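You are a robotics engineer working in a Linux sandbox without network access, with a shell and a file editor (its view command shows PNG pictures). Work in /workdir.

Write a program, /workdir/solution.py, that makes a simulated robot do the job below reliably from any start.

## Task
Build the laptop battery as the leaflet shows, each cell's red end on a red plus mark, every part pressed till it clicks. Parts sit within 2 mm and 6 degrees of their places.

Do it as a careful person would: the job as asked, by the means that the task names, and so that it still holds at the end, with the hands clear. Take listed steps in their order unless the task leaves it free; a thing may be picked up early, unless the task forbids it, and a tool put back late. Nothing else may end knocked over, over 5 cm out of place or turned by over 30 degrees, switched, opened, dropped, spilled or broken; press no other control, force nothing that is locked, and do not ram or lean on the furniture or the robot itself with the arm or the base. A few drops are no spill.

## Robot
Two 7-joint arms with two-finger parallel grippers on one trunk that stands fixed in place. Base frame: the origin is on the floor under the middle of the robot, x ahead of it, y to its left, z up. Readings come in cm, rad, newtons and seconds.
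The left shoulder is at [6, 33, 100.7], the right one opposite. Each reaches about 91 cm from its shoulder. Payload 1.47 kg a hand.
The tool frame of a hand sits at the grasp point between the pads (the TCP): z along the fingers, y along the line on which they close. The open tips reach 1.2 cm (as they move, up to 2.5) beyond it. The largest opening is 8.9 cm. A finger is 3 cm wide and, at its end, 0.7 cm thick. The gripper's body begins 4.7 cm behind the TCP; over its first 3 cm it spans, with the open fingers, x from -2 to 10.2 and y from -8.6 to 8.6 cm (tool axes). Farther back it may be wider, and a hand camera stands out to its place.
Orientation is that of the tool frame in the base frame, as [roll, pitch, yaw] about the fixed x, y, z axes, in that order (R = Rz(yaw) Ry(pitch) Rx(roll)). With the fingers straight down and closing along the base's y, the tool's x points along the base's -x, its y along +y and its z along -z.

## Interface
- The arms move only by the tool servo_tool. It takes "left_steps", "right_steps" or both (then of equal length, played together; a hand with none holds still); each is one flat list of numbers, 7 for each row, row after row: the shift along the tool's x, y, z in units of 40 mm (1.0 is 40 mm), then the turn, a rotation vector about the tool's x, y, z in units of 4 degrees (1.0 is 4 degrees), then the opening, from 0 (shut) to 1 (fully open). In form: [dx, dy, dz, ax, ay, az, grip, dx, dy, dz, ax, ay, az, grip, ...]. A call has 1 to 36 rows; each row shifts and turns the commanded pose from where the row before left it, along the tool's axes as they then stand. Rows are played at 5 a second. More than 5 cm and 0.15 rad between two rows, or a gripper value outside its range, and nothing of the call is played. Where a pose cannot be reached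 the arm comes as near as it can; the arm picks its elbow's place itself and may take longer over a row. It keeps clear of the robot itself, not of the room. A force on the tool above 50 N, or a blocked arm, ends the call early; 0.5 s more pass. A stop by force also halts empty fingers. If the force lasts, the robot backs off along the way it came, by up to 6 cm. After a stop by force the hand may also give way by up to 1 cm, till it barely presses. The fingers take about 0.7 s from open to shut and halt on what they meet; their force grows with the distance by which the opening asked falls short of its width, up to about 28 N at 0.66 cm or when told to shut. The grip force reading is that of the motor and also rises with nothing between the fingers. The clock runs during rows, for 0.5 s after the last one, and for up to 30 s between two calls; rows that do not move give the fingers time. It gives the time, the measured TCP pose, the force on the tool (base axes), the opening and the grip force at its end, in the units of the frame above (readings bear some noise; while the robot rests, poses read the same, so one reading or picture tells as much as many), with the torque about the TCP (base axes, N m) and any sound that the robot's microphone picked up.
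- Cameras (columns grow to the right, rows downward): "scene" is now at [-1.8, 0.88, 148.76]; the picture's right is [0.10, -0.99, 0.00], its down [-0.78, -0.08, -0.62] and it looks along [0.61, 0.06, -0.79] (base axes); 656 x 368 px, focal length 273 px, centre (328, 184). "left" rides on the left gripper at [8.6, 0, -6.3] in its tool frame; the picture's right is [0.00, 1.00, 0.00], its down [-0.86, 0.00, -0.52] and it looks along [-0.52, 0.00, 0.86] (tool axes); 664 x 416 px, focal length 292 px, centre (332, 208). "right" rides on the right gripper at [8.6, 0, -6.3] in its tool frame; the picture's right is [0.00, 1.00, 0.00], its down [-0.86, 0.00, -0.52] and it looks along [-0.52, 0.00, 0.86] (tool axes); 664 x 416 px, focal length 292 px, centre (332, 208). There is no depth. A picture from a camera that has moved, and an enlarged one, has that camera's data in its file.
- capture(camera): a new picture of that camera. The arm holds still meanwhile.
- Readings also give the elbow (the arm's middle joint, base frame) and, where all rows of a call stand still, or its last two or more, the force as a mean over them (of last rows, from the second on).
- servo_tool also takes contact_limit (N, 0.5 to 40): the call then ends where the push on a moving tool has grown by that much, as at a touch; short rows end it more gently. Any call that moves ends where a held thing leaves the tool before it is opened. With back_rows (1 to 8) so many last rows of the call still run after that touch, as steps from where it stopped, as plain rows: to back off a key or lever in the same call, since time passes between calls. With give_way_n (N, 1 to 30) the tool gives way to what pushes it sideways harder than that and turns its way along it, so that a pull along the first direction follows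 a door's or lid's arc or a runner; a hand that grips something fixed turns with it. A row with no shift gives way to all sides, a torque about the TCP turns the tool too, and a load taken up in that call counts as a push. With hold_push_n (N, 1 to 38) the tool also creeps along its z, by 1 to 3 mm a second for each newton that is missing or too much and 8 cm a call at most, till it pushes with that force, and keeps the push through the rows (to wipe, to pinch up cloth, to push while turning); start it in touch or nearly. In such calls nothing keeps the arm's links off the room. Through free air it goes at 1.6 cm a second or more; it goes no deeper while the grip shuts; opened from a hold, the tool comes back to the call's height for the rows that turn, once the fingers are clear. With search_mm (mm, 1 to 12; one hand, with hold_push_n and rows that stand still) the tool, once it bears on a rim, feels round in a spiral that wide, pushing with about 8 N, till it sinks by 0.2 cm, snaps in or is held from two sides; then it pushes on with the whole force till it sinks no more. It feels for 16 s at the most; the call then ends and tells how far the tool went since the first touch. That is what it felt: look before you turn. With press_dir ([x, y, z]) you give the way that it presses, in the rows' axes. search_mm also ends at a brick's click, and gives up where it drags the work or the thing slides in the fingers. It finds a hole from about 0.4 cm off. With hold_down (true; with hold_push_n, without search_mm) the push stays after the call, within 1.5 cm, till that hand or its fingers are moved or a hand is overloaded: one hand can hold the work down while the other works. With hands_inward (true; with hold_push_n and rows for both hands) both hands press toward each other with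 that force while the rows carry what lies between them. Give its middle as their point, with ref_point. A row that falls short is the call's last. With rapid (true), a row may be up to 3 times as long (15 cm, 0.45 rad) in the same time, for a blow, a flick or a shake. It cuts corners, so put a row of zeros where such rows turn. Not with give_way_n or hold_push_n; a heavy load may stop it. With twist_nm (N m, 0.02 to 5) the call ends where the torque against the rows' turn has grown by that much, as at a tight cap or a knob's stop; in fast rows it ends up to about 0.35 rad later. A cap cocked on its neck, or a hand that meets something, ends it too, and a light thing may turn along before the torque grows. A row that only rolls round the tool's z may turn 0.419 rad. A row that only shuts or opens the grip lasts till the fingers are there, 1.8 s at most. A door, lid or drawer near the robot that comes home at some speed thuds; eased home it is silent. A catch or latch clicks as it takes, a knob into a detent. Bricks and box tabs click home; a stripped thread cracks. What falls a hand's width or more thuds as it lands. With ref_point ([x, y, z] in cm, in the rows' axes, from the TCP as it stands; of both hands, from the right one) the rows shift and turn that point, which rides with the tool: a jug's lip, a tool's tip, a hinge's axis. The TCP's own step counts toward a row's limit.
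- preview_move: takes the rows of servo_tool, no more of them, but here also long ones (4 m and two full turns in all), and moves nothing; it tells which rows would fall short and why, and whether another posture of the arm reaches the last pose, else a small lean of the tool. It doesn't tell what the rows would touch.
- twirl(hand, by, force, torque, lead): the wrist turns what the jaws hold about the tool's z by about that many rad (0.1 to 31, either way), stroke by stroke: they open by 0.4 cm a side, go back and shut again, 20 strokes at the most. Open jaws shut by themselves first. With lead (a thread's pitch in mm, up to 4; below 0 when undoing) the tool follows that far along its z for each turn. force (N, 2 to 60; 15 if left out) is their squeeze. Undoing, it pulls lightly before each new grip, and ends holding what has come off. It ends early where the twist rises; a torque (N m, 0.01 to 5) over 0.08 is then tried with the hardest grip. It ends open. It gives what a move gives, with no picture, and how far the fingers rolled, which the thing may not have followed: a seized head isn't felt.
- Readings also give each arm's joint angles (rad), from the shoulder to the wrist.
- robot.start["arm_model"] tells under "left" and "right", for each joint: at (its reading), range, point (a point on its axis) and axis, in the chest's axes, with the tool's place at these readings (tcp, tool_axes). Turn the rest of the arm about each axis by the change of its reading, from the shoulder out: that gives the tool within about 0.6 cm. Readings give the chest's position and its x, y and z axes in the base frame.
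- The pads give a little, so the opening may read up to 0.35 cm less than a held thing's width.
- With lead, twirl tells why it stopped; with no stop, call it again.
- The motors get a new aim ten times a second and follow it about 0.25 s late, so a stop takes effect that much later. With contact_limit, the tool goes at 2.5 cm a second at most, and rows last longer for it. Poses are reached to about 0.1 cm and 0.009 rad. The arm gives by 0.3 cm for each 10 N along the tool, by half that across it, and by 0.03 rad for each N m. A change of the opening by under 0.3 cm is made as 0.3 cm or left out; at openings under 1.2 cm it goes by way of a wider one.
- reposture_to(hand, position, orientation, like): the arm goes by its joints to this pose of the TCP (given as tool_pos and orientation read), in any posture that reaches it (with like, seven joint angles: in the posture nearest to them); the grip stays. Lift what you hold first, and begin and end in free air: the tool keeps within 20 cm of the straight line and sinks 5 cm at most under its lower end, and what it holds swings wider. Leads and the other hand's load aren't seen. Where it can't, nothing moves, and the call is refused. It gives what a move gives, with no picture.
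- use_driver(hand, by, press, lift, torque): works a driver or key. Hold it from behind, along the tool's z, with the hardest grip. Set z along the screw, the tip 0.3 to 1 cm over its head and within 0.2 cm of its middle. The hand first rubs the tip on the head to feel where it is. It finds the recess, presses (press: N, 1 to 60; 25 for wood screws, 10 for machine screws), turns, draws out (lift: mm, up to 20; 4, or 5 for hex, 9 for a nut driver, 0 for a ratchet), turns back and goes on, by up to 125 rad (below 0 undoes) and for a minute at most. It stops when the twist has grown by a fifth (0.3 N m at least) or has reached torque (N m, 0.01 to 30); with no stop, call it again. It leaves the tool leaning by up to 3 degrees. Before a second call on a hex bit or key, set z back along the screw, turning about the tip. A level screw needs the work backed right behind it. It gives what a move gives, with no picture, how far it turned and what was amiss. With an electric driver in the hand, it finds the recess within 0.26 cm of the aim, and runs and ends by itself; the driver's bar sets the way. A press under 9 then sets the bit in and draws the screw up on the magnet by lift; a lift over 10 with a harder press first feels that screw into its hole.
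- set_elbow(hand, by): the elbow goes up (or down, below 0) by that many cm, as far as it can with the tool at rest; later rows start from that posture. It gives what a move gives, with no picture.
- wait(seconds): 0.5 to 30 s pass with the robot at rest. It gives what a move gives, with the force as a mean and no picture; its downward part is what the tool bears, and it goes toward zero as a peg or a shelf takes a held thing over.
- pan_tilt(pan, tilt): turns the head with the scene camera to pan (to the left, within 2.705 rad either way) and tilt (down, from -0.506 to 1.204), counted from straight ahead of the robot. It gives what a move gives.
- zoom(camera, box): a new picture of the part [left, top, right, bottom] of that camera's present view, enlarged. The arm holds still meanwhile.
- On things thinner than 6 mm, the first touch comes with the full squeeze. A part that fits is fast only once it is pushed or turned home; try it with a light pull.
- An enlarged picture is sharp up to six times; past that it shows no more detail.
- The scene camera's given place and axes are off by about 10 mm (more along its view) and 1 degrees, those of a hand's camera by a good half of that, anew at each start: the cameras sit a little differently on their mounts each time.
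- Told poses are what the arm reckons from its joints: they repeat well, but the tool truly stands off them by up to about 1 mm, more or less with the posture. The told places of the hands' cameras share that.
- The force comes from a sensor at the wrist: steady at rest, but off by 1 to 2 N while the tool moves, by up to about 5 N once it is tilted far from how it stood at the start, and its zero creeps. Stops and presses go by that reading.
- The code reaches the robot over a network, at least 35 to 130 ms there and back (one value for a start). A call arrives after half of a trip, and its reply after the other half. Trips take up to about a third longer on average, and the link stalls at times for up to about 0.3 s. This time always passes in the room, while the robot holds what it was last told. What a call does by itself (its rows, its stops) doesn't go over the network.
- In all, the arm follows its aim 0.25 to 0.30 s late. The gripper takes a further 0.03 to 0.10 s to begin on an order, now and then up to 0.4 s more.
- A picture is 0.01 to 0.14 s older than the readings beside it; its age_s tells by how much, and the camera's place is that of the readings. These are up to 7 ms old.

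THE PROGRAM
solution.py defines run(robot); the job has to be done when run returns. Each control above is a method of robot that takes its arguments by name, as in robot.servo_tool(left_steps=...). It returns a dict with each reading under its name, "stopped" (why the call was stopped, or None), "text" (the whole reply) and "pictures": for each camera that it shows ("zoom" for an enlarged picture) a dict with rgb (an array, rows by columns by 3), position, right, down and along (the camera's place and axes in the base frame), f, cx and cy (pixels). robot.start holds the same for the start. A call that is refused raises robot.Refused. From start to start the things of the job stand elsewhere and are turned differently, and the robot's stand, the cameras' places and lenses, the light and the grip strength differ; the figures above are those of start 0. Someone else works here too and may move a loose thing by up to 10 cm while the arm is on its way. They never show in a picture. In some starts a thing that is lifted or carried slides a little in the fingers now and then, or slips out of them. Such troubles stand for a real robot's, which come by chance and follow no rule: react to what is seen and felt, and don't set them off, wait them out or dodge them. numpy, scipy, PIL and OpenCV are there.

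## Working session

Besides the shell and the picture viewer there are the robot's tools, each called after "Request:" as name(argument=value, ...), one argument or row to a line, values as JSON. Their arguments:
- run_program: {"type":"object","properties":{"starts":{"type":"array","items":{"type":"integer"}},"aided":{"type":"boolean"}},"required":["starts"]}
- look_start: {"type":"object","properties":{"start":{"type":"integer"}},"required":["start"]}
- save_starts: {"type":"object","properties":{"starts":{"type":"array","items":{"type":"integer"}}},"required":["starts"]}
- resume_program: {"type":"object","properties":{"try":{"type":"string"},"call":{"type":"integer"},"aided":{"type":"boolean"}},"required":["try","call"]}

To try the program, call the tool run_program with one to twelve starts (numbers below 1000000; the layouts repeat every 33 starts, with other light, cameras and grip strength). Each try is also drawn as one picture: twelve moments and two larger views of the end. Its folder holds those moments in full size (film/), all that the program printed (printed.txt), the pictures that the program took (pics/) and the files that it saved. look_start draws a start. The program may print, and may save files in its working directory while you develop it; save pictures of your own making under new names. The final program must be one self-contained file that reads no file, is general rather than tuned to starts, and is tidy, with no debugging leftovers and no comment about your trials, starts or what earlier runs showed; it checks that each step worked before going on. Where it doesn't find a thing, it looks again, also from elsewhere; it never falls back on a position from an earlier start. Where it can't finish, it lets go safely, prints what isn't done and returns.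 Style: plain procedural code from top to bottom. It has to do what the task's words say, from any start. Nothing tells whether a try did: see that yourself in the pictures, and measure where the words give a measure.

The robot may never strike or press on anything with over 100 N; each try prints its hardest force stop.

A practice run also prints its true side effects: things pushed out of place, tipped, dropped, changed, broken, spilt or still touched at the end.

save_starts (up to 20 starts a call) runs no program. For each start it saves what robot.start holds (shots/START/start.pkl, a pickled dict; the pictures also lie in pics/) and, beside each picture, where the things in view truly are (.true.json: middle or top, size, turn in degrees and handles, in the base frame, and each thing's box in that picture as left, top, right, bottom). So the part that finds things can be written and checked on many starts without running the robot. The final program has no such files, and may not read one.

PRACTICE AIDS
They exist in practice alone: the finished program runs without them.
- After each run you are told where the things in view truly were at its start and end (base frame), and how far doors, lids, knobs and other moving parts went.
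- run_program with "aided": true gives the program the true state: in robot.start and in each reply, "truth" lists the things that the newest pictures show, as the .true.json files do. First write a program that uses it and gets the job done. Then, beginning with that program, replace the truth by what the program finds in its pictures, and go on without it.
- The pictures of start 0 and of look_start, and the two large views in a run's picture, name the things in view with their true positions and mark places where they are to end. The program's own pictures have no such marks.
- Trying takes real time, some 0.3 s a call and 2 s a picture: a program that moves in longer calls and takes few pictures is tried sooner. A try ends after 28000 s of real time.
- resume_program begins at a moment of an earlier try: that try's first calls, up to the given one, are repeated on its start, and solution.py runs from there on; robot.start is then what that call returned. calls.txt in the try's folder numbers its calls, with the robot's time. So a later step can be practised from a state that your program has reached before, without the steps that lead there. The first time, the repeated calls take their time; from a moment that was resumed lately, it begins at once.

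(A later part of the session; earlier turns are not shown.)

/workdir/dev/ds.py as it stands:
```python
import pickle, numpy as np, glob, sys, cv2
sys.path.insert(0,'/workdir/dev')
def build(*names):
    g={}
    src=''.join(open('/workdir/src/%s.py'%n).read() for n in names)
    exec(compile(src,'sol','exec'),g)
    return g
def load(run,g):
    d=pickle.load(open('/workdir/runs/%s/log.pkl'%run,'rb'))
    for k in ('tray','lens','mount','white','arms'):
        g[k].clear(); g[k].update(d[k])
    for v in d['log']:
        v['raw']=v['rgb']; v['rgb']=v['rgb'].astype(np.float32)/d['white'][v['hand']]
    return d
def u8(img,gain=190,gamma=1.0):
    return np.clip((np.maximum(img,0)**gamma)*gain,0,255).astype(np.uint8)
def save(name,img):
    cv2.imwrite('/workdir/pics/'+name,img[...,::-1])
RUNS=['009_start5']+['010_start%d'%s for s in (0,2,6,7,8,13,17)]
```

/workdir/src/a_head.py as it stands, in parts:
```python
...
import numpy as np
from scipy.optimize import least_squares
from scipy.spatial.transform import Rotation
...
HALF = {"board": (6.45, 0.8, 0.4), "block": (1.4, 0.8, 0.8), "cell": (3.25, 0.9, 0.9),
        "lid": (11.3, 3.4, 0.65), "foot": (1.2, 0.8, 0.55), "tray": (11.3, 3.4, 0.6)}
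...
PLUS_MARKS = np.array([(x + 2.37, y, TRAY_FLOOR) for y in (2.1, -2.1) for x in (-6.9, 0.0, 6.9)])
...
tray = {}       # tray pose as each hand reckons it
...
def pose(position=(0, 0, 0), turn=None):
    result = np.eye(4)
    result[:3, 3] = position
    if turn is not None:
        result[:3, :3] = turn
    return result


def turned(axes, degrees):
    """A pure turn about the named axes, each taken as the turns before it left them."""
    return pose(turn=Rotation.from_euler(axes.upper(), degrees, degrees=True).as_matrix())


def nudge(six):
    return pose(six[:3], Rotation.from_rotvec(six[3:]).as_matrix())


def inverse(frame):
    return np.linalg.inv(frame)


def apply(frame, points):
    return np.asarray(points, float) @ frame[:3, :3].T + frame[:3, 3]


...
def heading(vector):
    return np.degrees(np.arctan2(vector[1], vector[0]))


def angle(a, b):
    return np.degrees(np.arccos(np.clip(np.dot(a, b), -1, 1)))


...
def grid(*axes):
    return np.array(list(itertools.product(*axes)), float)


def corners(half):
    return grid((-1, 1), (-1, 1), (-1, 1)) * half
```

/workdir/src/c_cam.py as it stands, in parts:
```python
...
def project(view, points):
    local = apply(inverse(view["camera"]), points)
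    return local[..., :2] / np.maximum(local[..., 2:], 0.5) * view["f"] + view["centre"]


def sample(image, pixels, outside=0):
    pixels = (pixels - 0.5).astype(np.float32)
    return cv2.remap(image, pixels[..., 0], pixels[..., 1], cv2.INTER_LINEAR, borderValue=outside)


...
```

View /workdir/pics/m.png

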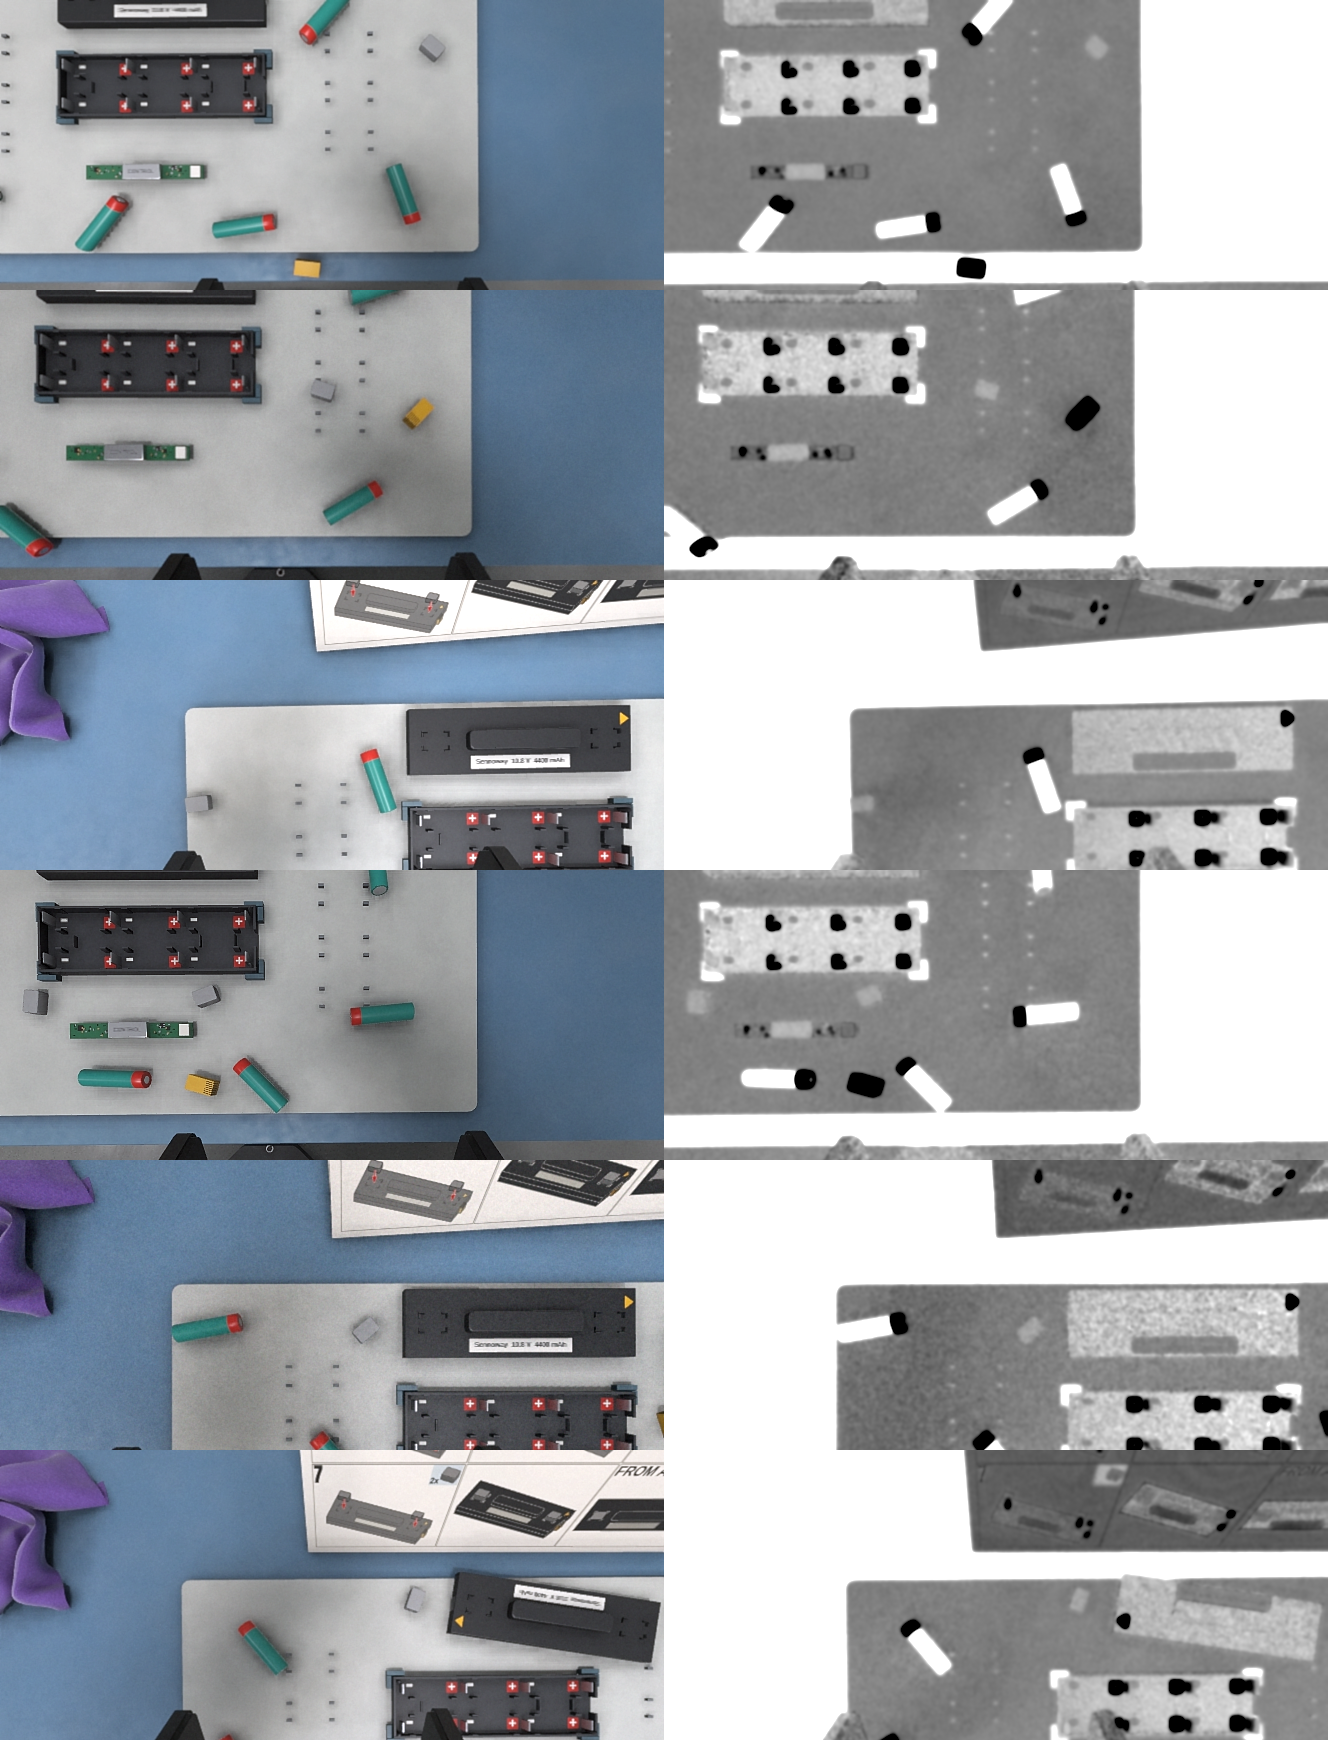

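```bash
cd /workdir; cat > /tmp/col.py <<'EOF'
import sys; sys.path.insert(0,'/workdir/dev')
from ds import *
import collections
g=build('a_head','b_arm','c_cam'); globals().update({k:v for k,v in g.items() if not k.startswith('__')})
S=collections.defaultdict(list)
for r in RUNS:
    d=load(r,g)
    for v in d['log'][1:]:
        im=cv2.GaussianBlur(v['rgb'],(0,0),1.2)
        def add(name,P,pts):
            px=project(v,apply(P,pts))[None]
            ok=sample(v['free'].astype(np.float32),px)[0]>0.99
            c=sample(im,px)[0][ok]
            if len(c)>2: S[name].append(np.median(c,0))
        T=tray[v['hand']]
        add('table',T,grid((-38,38),(-10,0,5,10),(-.8,))); add('table',T,grid((-10,-5,0,5,10),(-20,),(-.8,)))
        add('tray',T,grid((-7.5,-7,0,7),(-2.1,2.1),(.3,)))
        add('plus',T,PLUS_MARKS+(-.33,.33,0))
        add('fixture',T,grid((11.7,-11.7),(3.7,-3.7),(1.0,)))
        for x in(-14,0,14): add('workboard',T,grid((x-1,x,x+1),(-6,-17),(0,)))
        for t in d['truth']:
            k=t['name'].split()[-1]; P=pose(t['centre'])@turned('z',t['yaw'])
            if 'work' in t['name']: continue
            if k=='cell':
                add('teal',P,grid((-1,0,1),(-.3,0,.3),(.5,)))
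            if k=='block' and t['tilt']==0: add('yellow',P,grid((-.3,0,.3),(-.3,.3),(.7,)))
            if k=='foot' and t['tilt']==0: add('foot',P,grid((-.3,0,.3),(-.3,.3),(.5,)))
            if k=='lid': add('lid',P,grid((-7,7),(-2.6,2.6),(.5,))); add('label',P,grid((-4.7,0,4.7),(-2.7,-1.8),(.5,)))
            if k=='board': add('pcb',P,grid((-6,-4,-3,3,4),(-.65,.65),(-.25,))); add('shield',P,grid((-1.5,1.5),(-.5,.5),(.4,))); add('plug',P,grid((5.6,5.8),(-.2,.2),(.3,)))
for k,c in S.items():
    c=np.array(c)+.02; f=np.c_[np.log(c[:,1]/c[:,0]),np.log(c[:,2]/c[:,1]),np.log(2*c[:,2]/(c[:,0]+c[:,1])),c.mean(1)]
    print('%-10s %3d'%(k,len(c)),*[n+str(np.round(np.percentile(f[:,i],[3,50,97]),3)) for i,n in enumerate(['G/R','B/G','bl','L'])])
EOF
python3 /tmp/col.py
```

```text
tray       167 G/R[-0.002  0.013  0.032] B/G[0.037 0.057 0.075] bl[0.039 0.063 0.083] L[0.293 0.386 0.505]
plus       168 G/R[-1.14  -0.461  0.017] B/G[-0.065  0.005  0.065] bl[-0.79  -0.243  0.069] L[0.282 0.502 0.916]
fixture    144 G/R[0.    0.055 0.152] B/G[-0.006  0.035  0.096] bl[-0.003  0.063  0.167] L[0.454 0.779 0.994]
workboard  352 G/R[-0.006  0.002  0.075] B/G[-0.015  0.001  0.012] bl[-0.011  0.002  0.038] L[0.715 1.057 1.263]
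label      144 G/R[-0.017 -0.006  0.012] B/G[-0.009  0.006  0.053] bl[-0.016  0.003  0.055] L[0.245 0.763 1.204]
table       88 G/R[0.057 0.221 0.268] B/G[0.058 0.191 0.221] bl[0.099 0.297 0.345] L[0.503 0.776 1.067]
pcb        154 G/R[0.    0.273 0.518] B/G[-0.24  -0.134  0.003] bl[-0.041 -0.01   0.017] L[0.348 0.562 1.025]
shield      92 G/R[-0.006  0.003  0.116] B/G[-0.039  0.036  0.048] bl[-0.004  0.036  0.051] L[0.656 0.94  1.529]
plug       103 G/R[-0.023 -0.01   0.139] B/G[-0.065 -0.006  0.007] bl[-0.019 -0.011  0.008] L[0.725 1.205 1.524]
teal       203 G/R[0.438 0.782 0.979] B/G[-0.06  -0.043 -0.017] bl[0.173 0.272 0.325] L[0.392 0.597 0.834]
lid         63 G/R[-0.005  0.007  0.039] B/G[0.019 0.047 0.073] bl[0.025 0.05  0.081] L[0.253 0.327 0.409]
foot       122 G/R[-0.005  0.001  0.011] B/G[0.017 0.031 0.041] bl[0.018 0.032 0.045] L[0.552 0.831 1.007]
yellow      39 G/R[-0.27  -0.233 -0.191] B/G[-1.113 -0.789 -0.504] bl[-1.258 -0.912 -0.611] L[0.558 0.858 1.011]
```

```bash
cd /workdir; python3 - <<'EOF'
import sys; sys.path.insert(0,'/workdir/dev')
from ds import *
g=build('a_head','b_arm','c_cam')
ims=[]
for r in RUNS[1:3]:
    d=load(r,g)
    seen=set()
    for v in d['log']:
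        if isinstance(v['tag'],tuple):
            t=v['tag'][1]; k=t['name'].split()[-1]
            if k in('cell','lid','board','foot') and (k,v['tag'][0]) not in seen and (r==RUNS[1] or k in('cell',)):
                seen.add((k,v['tag'][0]))
                ims.append(u8(v['rgb'],200,0.8))
while len(ims)%2: ims.append(ims[0]*0)
save('m.png',np.vstack([np.hstack(ims[i:i+2]) for i in range(0,len(ims),2)])[:1700])
EOF
```

```text
(no output)
```

View /workdir/pics/m.png

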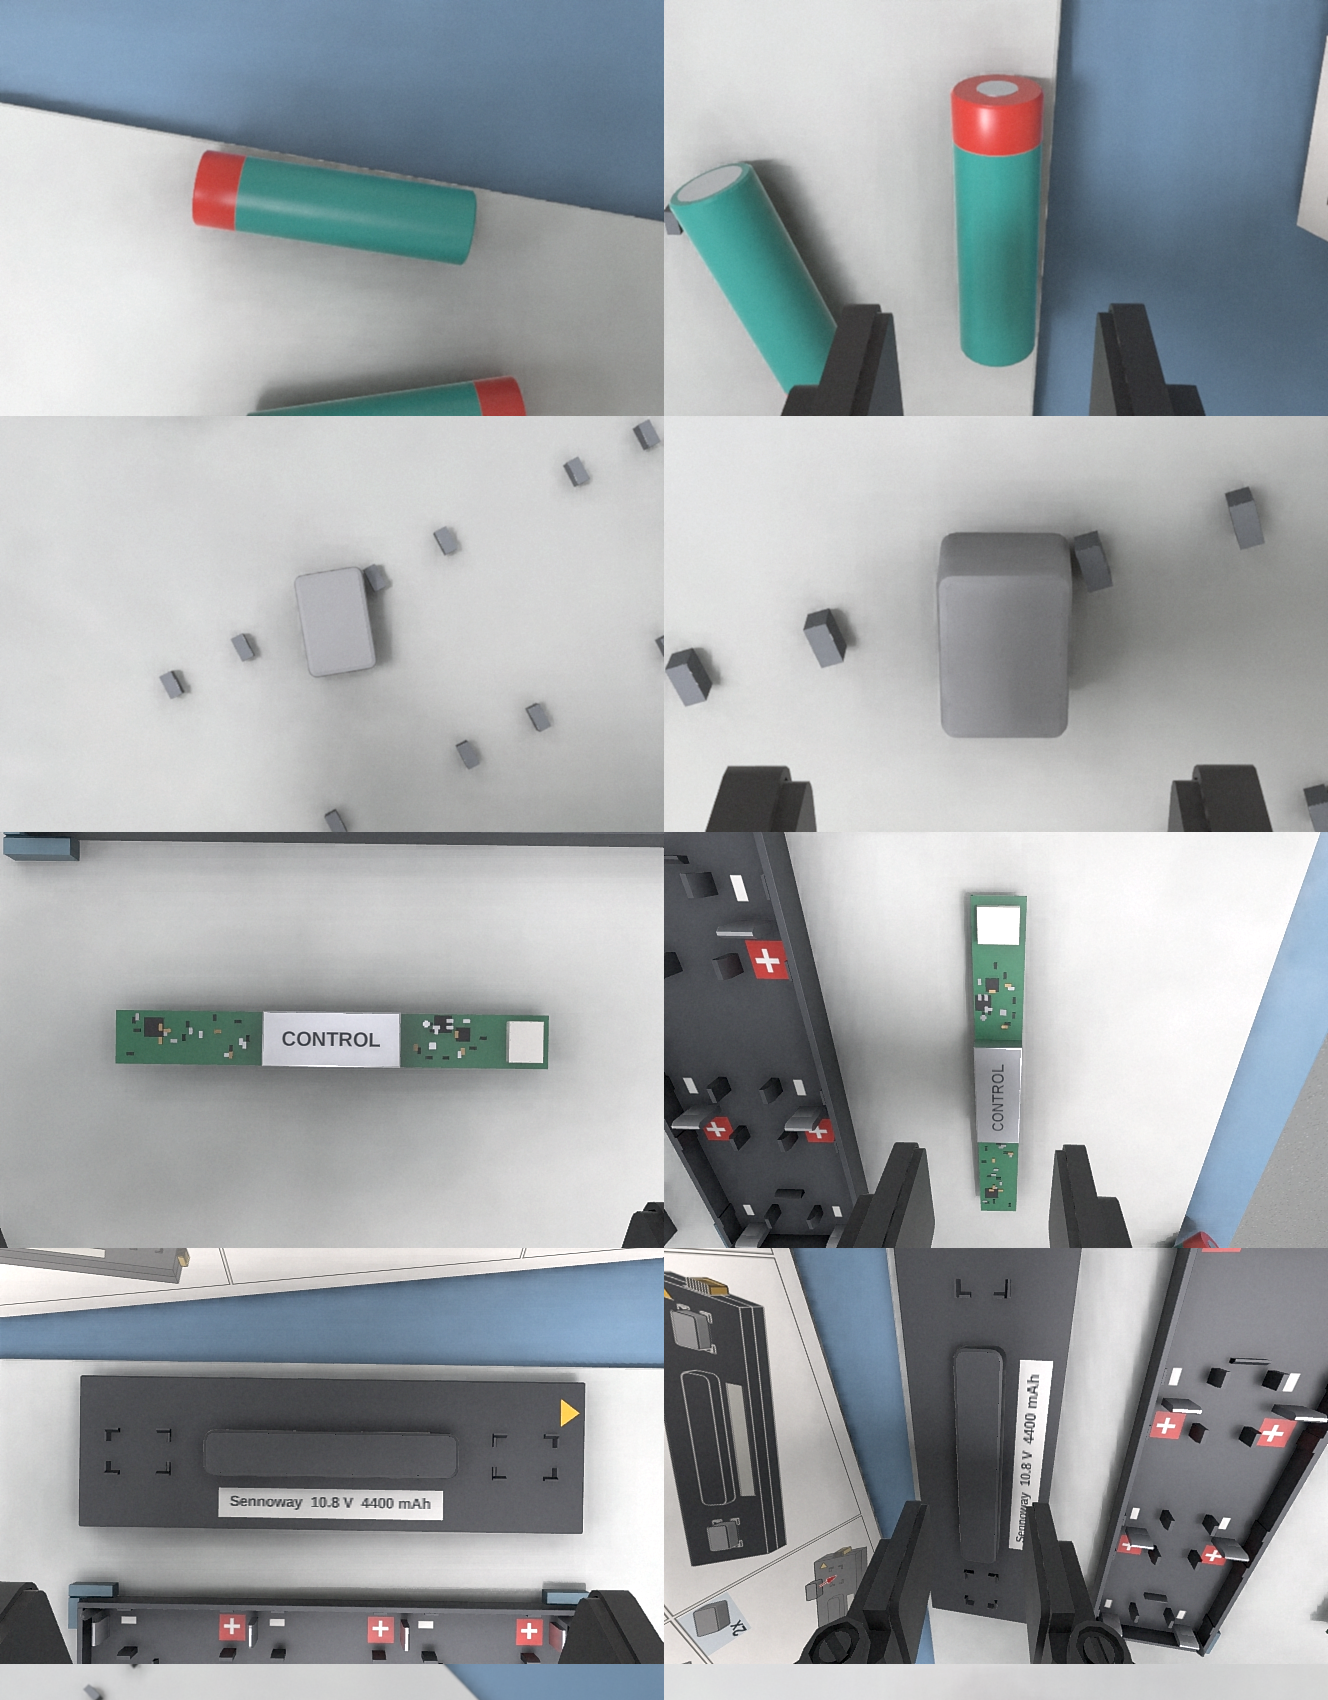

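```bash
cd /workdir; cat > src/f_see.py <<'EOF'
# ---------------------------------------------------------------- seeing the parts

def ramp(value, nothing, full):
    return np.clip((value - nothing) / (full - nothing), 0, 1)


def likeness(colour, image):
    """How much each pixel looks like the named surface."""
    red, green, blue = np.log(np.moveaxis(image, -1, 0) + 0.02)
    blueness = blue - (red + green) / 2
    if colour == "teal":
        return ramp(green - red, 0.25, 0.5) * ramp(blue - green, 0.1, 0.03) * ramp(blue - green, -0.16, -0.1)
    if colour == "green":
        return ramp(green - red, 0.1, 0.25) * ramp(blue - green, -0.05, -0.11)
    if colour == "red":
        return ramp(green - red, -0.35, -0.7)
    if colour == "yellow":
        return ramp(blueness, -0.15, -0.45) * ramp(green - red, -0.55, -0.4)
    if colour == "grey":
        return ramp(blueness, 0.008, 0.025) * ramp(blueness, 0.14, 0.08) * ramp(green, -1.3, -0.7)
    return ramp(green, -1.3, 0.0) if colour == "pale" else ramp(green, 0.0, -1.3)


def box(half, middle=(0, 0, 0), rounding=0.0):
    """The corners of a box, with those of its outline's rounded upright edges."""
    turns = np.radians(np.arange(0, 360, 22.5))
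    ring = np.c_[np.cos(turns), np.sin(turns), 0 * turns] * rounding
    return (corners(np.array(half) - (rounding, rounding, 0))[:, None] + ring).reshape(-1, 3) + middle


def barrel(start, end, radius):
    return np.array([(x, radius * np.cos(a), radius * np.sin(a))
                     for x in (start, end) for a in np.radians(np.arange(0, 360, 10))])


SURFACES = {
    "board": [("green", box((6.45, 0.8, 0.075), (0, 0, -0.325))), ("pale", box((0.5, 0.6, 0.2), (5.7, 0, -0.05)))],
    "block": [("yellow", box(HALF["block"], rounding=0.08))],
    "cell": [("teal", barrel(-3.25, 2.3, 0.9)), ("red", barrel(2.3, 3.25, 0.9))],
    "lid": [("dark", box(HALF["lid"])), ("pale", box((5.1, 0.65, 0), (0, -2.25, 0.65)))],
    "foot": [("grey", box(HALF["foot"], rounding=0.25))],
    "tray": [("dark", box(HALF["tray"], (0, 0, 0.6)))]}


def outline(view, points):
    """Evenly spread points on the shape's outline in the view, and their outward normals."""
    pixels = project(view, points)
    ring = cv2.convexHull(pixels.astype(np.float32), returnPoints=False)[:, 0]
    ring = np.r_[ring, ring[0]]
    sides = np.diff(pixels[ring], axis=0)
    length = np.r_[0, np.cumsum(np.linalg.norm(sides, axis=1) + 1e-6)]
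    count = int(np.clip(np.linalg.norm(np.ptp(points, axis=0)) * 12, 48, 120))
    spots = (np.arange(count) + 0.5) / count * length[-1]
    side = np.searchsorted(length, spots) - 1
    normals = sides[side, ::-1] * (1, -1) / np.diff(length)[side, None]
    return np.stack([np.interp(spots, length, axis) for axis in points[ring].T], axis=1), normals


def find_edges(view, colour, points, reach):
    """Looks across the shape's outline for the surface's edge.  Gives the outline's visible
    points, the plane through the camera in which each one's edge lies, and its clearness."""
    points, normals = outline(view, points)
    local = apply(inverse(view["camera"]), points)
    scale = view["f"] / np.maximum(local[:, 2:], 0.5)
    step = max(0.02, 0.5 / np.median(scale))
    count = int(np.ceil(reach / step))
    offsets = np.arange(-count - 6, count + 7) * step * scale
    pixels = project(view, points)[:, None] + offsets[..., None] * normals[:, None]
    tangent = (normals[:, ::-1] * (1, -1) * scale * step)[:, None]
    profile = np.mean([sample(view["rgb"], pixels + k * tangent) for k in range(-3, 4)], axis=0)
    free = sample(view["free"], pixels) > 0

    inward = np.r_[np.ones(5), 0, 0, 0, -np.ones(5)] / 5
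    contrast = correlate1d(likeness(colour, profile), inward, axis=1)
    slope = gaussian_filter1d(np.log(profile + 0.1), 1.2, axis=1, order=1)
    sharpness = np.linalg.norm(slope, axis=2) + 2 * np.ptp(slope, axis=2)
    score = (sharpness * np.maximum(contrast, 0) * minimum_filter1d(free, 13, axis=1))[:, 6:-6]
    best, rows = score.argmax(axis=1) + 6, np.arange(len(points))
    near = best[:, None] + np.arange(-2, 3)
    peak = sharpness[rows[:, None], near] ** 3 + 1e-12
    found = project(view, points) + normals * ((offsets[rows[:, None], near] * peak).sum(1) / peak.sum(1))[:, None]
    planes = np.c_[normals, -np.sum(normals * (found - view["centre"]), axis=1) / view["f"]]
    planes = planes / np.linalg.norm(planes, axis=1, keepdims=True) @ view["camera"][:3, :3].T
    planes = np.c_[planes, -planes @ view["camera"][:3, 3]]
    clear = ramp(contrast[rows, best], 0.05, 0.25) * ramp(sharpness[rows, best], 0.01, 0.03) * (score.max(axis=1) > 0)
    visible = free[:, count:count + 13].all(axis=1)
    return points[visible], planes[visible], clear[visible]


def fit_part(kind, guess, views, slack, reach=0.6):
    """Fits the part's outline to the views.  The slack says how far the pose may leave the
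    guess along and about its own axes (cm, degrees).  Gives the pose and the share of the
    outline that lies on an edge."""
    stiffness = (0.1 / np.r_[slack[:3], np.radians(slack[3:])]) ** 2
    change, share = np.zeros(6), 0.0
    for width in np.r_[reach, np.geomspace(reach, 0.12, 5)]:
        frame = guess @ nudge(change)
        found = [find_edges(view, colour, apply(frame, points), width)
                 for view in views for colour, points in SURFACES[kind]]
        points, planes, clear = (np.concatenate(column) for column in zip(*found))
        if clear.sum() < 8:
            return guess, 0.0
        misses = np.sum(points * planes[:, :3], axis=1) + planes[:, 3]
        turning = np.cross(points - frame[:3, 3], planes[:, :3])
        slopes = np.c_[planes[:, :3] @ guess[:3, :3], turning @ guess[:3, :3]]
        step = np.zeros(6)
        for spread in width * np.array([0.6, 0.4, 0.25, 0.25]):
            weights = clear / (1 + ((misses + slopes @ step) / spread) ** 2) ** 2
            step = -np.linalg.solve(slopes.T * weights @ slopes + np.diag(stiffness),
                                    slopes.T * weights @ misses + stiffness * change)
        change += step
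        share = np.mean(clear * np.exp(-((misses + slopes @ step) / 0.08) ** 2))
    return guess @ nudge(change), share
EOF
sed -i 's/^from scipy.optimize import least_squares/from scipy.ndimage import correlate1d, gaussian_filter1d, minimum_filter1d\nfrom scipy.optimize import least_squares/' src/a_head.py
cat >> dev/ds.py <<'EOF'
def draw(g,v,kind,P,col=(255,0,255),im=None):
    if im is None: im=u8(v['rgb']).copy()
    for c,p in g['SURFACES'][kind]:
        px=g['project'](v,g['apply'](P,p))-0.5
        cv2.polylines(im,[np.round(cv2.convexHull(px.astype(np.float32))*16).astype(np.int32)],True,col,1,cv2.LINE_AA,4)
    return im
def pairs(d):
    L=d['log']
    for a,b in zip(L,L[1:]):
        if isinstance(a['tag'],tuple) and a['tag'][0]=='top' and isinstance(b['tag'],tuple) and b['tag'][0]=='pre':
            t=a['tag'][1]; yield t['name'].split()[-1],t,a,b
EOF
cat > /tmp/fit1.py <<'EOF'
import sys,time; sys.path.insert(0,'/workdir/dev')
from ds import *
g=build('a_head','b_arm','c_cam','f_see'); globals().update({k:v for k,v in g.items() if not k.startswith('__')})
out=[]
for r in RUNS:
    d=load(r,g)
    for k,t,a,b in pairs(d):
        P=pose(t['centre'])@turned('z',t['yaw'])
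        if k=='lid': P=P@pose((0,0,-.45))
        t0=time.time()
        res=[fit_part(k,P@turned('z',f)@pose((.2,-.2,0))@turned('z',4),[a,b],(1,1,1,1 if k=='cell' else 20,20,20)) for f in ((0,180) if k=='cell' else (0,))]
        F,s=max(res,key=lambda x:x[1])
        out.append('%-6s %s tilt %2d share %s d %s tilt %.1f dyaw %.1f z %.2f  %.2fs'%(k,r[4:],t['tilt'],np.round([x[1] for x in res],2),np.round(F[:3,3]-P[:3,3],2),angle(F[:3,2],(0,0,1)),(heading(F[:3,0])-t['yaw']+90)%180-90,F[2,3]-tray[a['hand']][2,3],time.time()-t0))
print('\n'.join(sorted(out)))
EOF
python3 /tmp/fit1.py
```

```text
block  start0 tilt  0 share [0.95] d [ 0.03 -0.03 -0.12] tilt 3.9 dyaw 0.3 z 0.71  0.03s
block  start13 tilt 30 share [0.68] d [0.01 0.04 0.25] tilt 23.9 dyaw 5.5 z 0.98  0.03s
block  start17 tilt  0 share [0.98] d [ 0.1   0.02 -0.08] tilt 3.2 dyaw 0.7 z 0.71  0.03s
block  start2 tilt  0 share [0.96] d [-0.01  0.05 -0.11] tilt 4.0 dyaw -0.3 z 0.75  0.03s
block  start5 tilt 90 share [0.95] d [-0.07 -0.04  0.03] tilt 5.2 dyaw -0.2 z 0.07  0.03s
block  start6 tilt  0 share [0.96] d [-0.05  0.1  -0.12] tilt 4.8 dyaw 0.7 z 0.74  0.03s
block  start7 tilt  0 share [0.99] d [-0.01 -0.05 -0.15] tilt 3.8 dyaw 0.2 z 0.69  0.03s
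block  start8 tilt 23 share [0.9] d [ 0.01 -0.04 -0.01] tilt 23.3 dyaw -1.0 z 0.49  0.03s
board  start0 tilt  0 share [0.77] d [ 0.07  0.01 -0.15] tilt 0.9 dyaw 0.0 z 1.05  0.06s
board  start13 tilt  0 share [0.7] d [-0.01  0.2  -0.1 ] tilt 1.0 dyaw 0.2 z 1.03  0.06s
board  start17 tilt  0 share [0.71] d [-0.08  0.01 -0.03] tilt 0.8 dyaw 0.0 z 1.07  0.08s
board  start2 tilt  0 share [0.72] d [-0.01 -0.07 -0.09] tilt 0.9 dyaw 0.1 z 1.06  0.06s
board  start5 tilt  0 share [0.75] d [ 0.05 -0.01 -0.14] tilt 0.4 dyaw -0.0 z 1.07  0.06s
board  start6 tilt  0 share [0.77] d [ 0.06  0.03 -0.09] tilt 0.3 dyaw 0.0 z 1.05  0.06s
board  start7 tilt  0 share [0.75] d [-0.11  0.06 -0.12] tilt 1.1 dyaw 0.2 z 1.05  0.06s
board  start8 tilt  0 share [0.75] d [-0.08  0.06 -0.05] tilt 1.3 dyaw 0.0 z 1.11  0.06s
cell   start0 tilt  9 share [0.82 0.54] d [ 0.02  0.07 -0.15] tilt 1.4 dyaw -0.1 z 0.85  0.10s
cell   start0 tilt  9 share [0.84 0.51] d [-0.04 -0.02 -0.03] tilt 2.0 dyaw -0.4 z 0.90  0.09s
cell   start13 tilt  8 share [0.8  0.52] d [-0.06  0.18 -0.07] tilt 1.5 dyaw -0.0 z 0.86  0.10s
cell   start13 tilt  9 share [0.78 0.53] d [-0.06 -0.05 -0.  ] tilt 1.8 dyaw 0.5 z 0.93  0.11s
cell   start13 tilt  9 share [0.82 0.52] d [-0.03  0.15 -0.03] tilt 1.8 dyaw 0.5 z 0.90  0.10s
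cell   start17 tilt  9 share [0.83 0.54] d [-0.01  0.   -0.02] tilt 1.7 dyaw 0.5 z 0.87  0.14s
cell   start17 tilt  9 share [0.84 0.56] d [-0.03 -0.01 -0.  ] tilt 1.8 dyaw 0.4 z 0.90  0.14s
cell   start2 tilt  9 share [0.76 0.5 ] d [-0.04 -0.04 -0.08] tilt 1.6 dyaw 0.2 z 0.88  0.10s
cell   start2 tilt  9 share [0.78 0.47] d [-0.02 -0.13 -0.02] tilt 2.3 dyaw 0.4 z 0.93  0.10s
cell   start5 tilt  9 share [0.8  0.54] d [-0.04  0.05 -0.05] tilt 1.6 dyaw 0.3 z 0.89  0.10s
cell   start5 tilt  9 share [0.82 0.56] d [ 0.06 -0.08 -0.12] tilt 1.9 dyaw 0.1 z 0.89  0.10s
cell   start6 tilt  0 share [0.8  0.54] d [ 0.02 -0.07  0.02] tilt 1.9 dyaw -0.1 z 0.98  0.10s
cell   start6 tilt  0 share [0.81 0.52] d [0.11 0.06 0.04] tilt 2.1 dyaw -0.0 z 1.00  0.10s
cell   start6 tilt  9 share [0.72 0.54] d [-0.05  0.03  0.04] tilt 1.5 dyaw -0.2 z 1.00  0.10s
cell   start6 tilt 68 share [0.75 0.45] d [-0.05  0.05  0.03] tilt 1.8 dyaw 0.1 z 0.17  0.10s
cell   start7 tilt  9 share [0.82 0.51] d [ 0.04  0.01 -0.08] tilt 1.8 dyaw 0.1 z 0.86  0.10s
cell   start7 tilt  9 share [0.85 0.56] d [-0.11  0.07 -0.16] tilt 1.1 dyaw 0.1 z 0.81  0.11s
cell   start8 tilt  9 share [0.81 0.53] d [-0.12  0.01 -0.12] tilt 1.8 dyaw -0.1 z 0.84  0.11s
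cell   start8 tilt  9 share [0.84 0.52] d [ 0.   -0.03  0.  ] tilt 3.2 dyaw 0.1 z 0.80  0.10s
cell   start8 tilt 156 share [0.71 0.39] d [ 0.04  0.03 -0.03] tilt 2.1 dyaw -0.4 z 0.77  0.10s
foot   start0 tilt  0 share [0.81] d [-0.01 -0.03 -0.11] tilt 3.2 dyaw -0.6 z 0.42  0.02s
foot   start0 tilt  0 share [0.91] d [ 0.03  0.01 -0.27] tilt 6.9 dyaw 0.1 z 0.33  0.02s
foot   start13 tilt  0 share [0.75] d [-0.03  0.21 -0.25] tilt 2.2 dyaw 0.3 z 0.28  0.02s
foot   start13 tilt  0 share [0.84] d [-0.01 -0.03 -0.05] tilt 2.6 dyaw 0.0 z 0.48  0.03s
foot   start17 tilt  0 share [0.86] d [-0.06  0.04  0.03] tilt 3.2 dyaw 0.8 z 0.53  0.03s
foot   start17 tilt 28 share [0.89] d [ 0.06 -0.03 -0.02] tilt 29.3 dyaw 1.2 z 0.27  0.03s
foot   start2 tilt  0 share [0.86] d [ 0.04  0.03 -0.1 ] tilt 2.0 dyaw -0.0 z 0.47  0.02s
foot   start2 tilt  0 share [0.91] d [-0.02 -0.13 -0.12] tilt 1.3 dyaw 1.1 z 0.43  0.03s
foot   start5 tilt  0 share [0.89] d [-0.01  0.11 -0.06] tilt 1.9 dyaw -0.6 z 0.48  0.02s
foot   start5 tilt  0 share [0.93] d [ 0.09 -0.   -0.25] tilt 4.6 dyaw 0.5 z 0.36  0.02s
foot   start6 tilt  0 share [0.79] d [-0.09  0.11 -0.14] tilt 3.0 dyaw -1.0 z 0.42  0.02s
foot   start6 tilt  0 share [0.84] d [ 0.02  0.03 -0.11] tilt 1.7 dyaw -0.5 z 0.43  0.03s
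foot   start7 tilt  0 share [0.87] d [-0.12  0.1  -0.15] tilt 1.4 dyaw -0.0 z 0.42  0.02s
foot   start7 tilt 32 share [0.56] d [-0.03 -0.08  0.25] tilt 18.0 dyaw -1.4 z 0.68  0.03s
foot   start8 tilt  0 share [0.84] d [ 0.04 -0.01  0.04] tilt 4.8 dyaw 0.1 z 0.44  0.02s
foot   start8 tilt  0 share [0.85] d [-0.11  0.11  0.01] tilt 2.7 dyaw 0.2 z 0.57  0.03s
lid    start0 tilt  0 share [0.9] d [ 0.08  0.07 -0.29] tilt 2.9 dyaw -0.0 z 0.46  0.07s
lid    start13 tilt  0 share [0.9] d [ 0.02  0.24 -0.19] tilt 2.9 dyaw 0.0 z 0.49  0.07s
lid    start17 tilt  0 share [0.9] d [-0.07  0.06 -0.2 ] tilt 4.5 dyaw -0.1 z 0.45  0.09s
lid    start2 tilt  0 share [0.88] d [-0.01  0.   -0.09] tilt 6.2 dyaw 0.1 z 0.61  0.07s
lid    start5 tilt  0 share [0.83] d [ 0.04  0.05 -0.26] tilt 2.4 dyaw 0.1 z 0.50  0.07s
lid    start6 tilt  0 share [0.82] d [ 0.02  0.1  -0.2 ] tilt 2.5 dyaw 0.1 z 0.49  0.07s
lid    start7 tilt  0 share [0.91] d [-0.09  0.12 -0.21] tilt 2.1 dyaw 0.1 z 0.51  0.08s
lid    start8 tilt  0 share [0.81] d [ 0.04 -0.04  0.01] tilt 6.8 dyaw -0.1 z 0.56  0.07s
```

```bash
cd /workdir; cat > /tmp/dims.py <<'EOF'
import sys,time; sys.path.insert(0,'/workdir/dev')
from ds import *
g=build('a_head','b_arm','c_cam','f_see'); globals().update({k:v for k,v in g.items() if not k.startswith('__')})
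def rbox(h,r,c):
    h=np.array(h); return np.vstack([box(h-(0,0,c),rounding=r),box(h-(c,c,0),rounding=max(r-c,0))])
M={'block':(lambda p:[rbox(p[:3],p[3],p[4])+(0,0,p[2])],[1.4,.8,.8,.1,.03]),
   'foot':(lambda p:[rbox(p[:3],p[3],p[4])+(0,0,p[2])],[1.2,.8,.55,.25,.05]),
   'cell':(lambda p:[np.vstack([barrel(-p[0]+p[4],p[1],p[2]),barrel(-p[0],p[1],p[2]-p[4])])+(0,0,.9),np.vstack([barrel(p[1],p[0]-p[5],p[3]),barrel(p[1],p[0],p[3]-p[5])])+(0,0,.9)],[3.25,2.3,.9,.9,.03,.03]),
   'lid':(lambda p:[box((p[0],p[1],(p[2]-p[8])/2),(0,0,(p[2]+p[8])/2)),box((p[3],p[4],0),(p[5],p[6],p[7]))],[11.3,3.4,1.3,5.1,.65,0,-2.25,1.3,0]),
   'board':(lambda p:[box((p[0],p[1],p[2]/2),(0,0,p[8]+p[2]/2)),box((p[3],p[4],(p[6]-p[7])/2),(p[5],0,.7+(p[6]+p[7])/2))],[6.45,.8,.15,.5,.6,5.7,.55,.15,.7])}
D={k:[] for k in M}
for r in RUNS:
    d=load(r,g)
    for k,t,a,b in pairs(d):
        if k in('block','foot') and t['tilt']>0 or t['centre'][2]<75.2: continue
        P=pose(t['centre'])@turned('z',t['yaw'])
        if k=='lid': P=P@pose((0,0,-.45))
        F,s=max([fit_part(k,P@turned('z',f),[a,b],(1,1,1,1 if k=='cell' else 20,20,20)) for f in ((0,180) if k=='cell' else (0,))],key=lambda x:x[1])
        E=[]
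        for c,p in SURFACES[k]:
            pl=[]
            for v in(a,b):
                pts,planes,clear=find_edges(v,c,apply(F,p),0.15); pl.append(planes[clear>.7])
            E.append(np.vstack(pl))
        D[k].append((pose((*F[:2,3],tray[a['hand']][2,3]))@turned('z',heading(F[:3,0])),E))
for k,(f,p0) in M.items():
    n=len(p0)
    def res(x):
        sh=f(x[:n]); out=[(x[:n]-p0)*.1]
        for i,(P,E) in enumerate(D[k]):
            q=x[n+4*i:n+4*i+4]; Q=P@nudge(np.r_[q[:3],0,0,q[3]])
            out+=[(apply(Q,s)@e[:,:3].T+e[:,3]).max(0) for s,e in zip(sh,E)]+[[q[2]*1.0]]
        return np.concatenate(out)
    s=least_squares(res,np.r_[p0,np.zeros(4*len(D[k]))],loss='cauchy',f_scale=.02,max_nfev=30)
    print(k,np.round(s.x[:n],3),'med',np.round(np.median(abs(s.fun)),4),'dz',np.round(s.x[n+2::4],2))
EOF
python3 /tmp/dims.py
```

```text
block [1.39  0.789 0.816 0.127 0.044] med 0.0092 dz [-0.01  0.04  0.04 -0.02 -0.01]
foot [ 1.175  0.77   0.53   0.158 -0.   ] med 0.0107 dz [-0.02 -0.03 -0.02 -0.03  0.02 -0.03  0.01 -0.02 -0.04  0.03  0.02  0.02
 -0.01  0.  ]
cell [3.24  2.24  0.873 0.894 0.034 0.012] med 0.0124 dz [ 0.01  0.02  0.01 -0.01  0.01  0.03  0.07  0.08  0.07 -0.02 -0.05 -0.03
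 -0.01 -0.02  0.03  0.   -0.02 -0.01  0.02]
lid [ 1.1266e+01  3.3890e+00  1.0350e+00  5.0250e+00  6.6400e-01  2.0000e-03
 -2.2010e+00  1.2460e+00  1.8400e-01] med 0.0097 dz [ 0.   -0.07 -0.08  0.01 -0.01  0.07 -0.05  0.  ]
board [6.442 0.795 0.131 0.47  0.608 5.701 0.575 0.195 0.682] med 0.0098 dz [ 0.01 -0.01  0.02 -0.01  0.01  0.02 -0.01  0.02]
```

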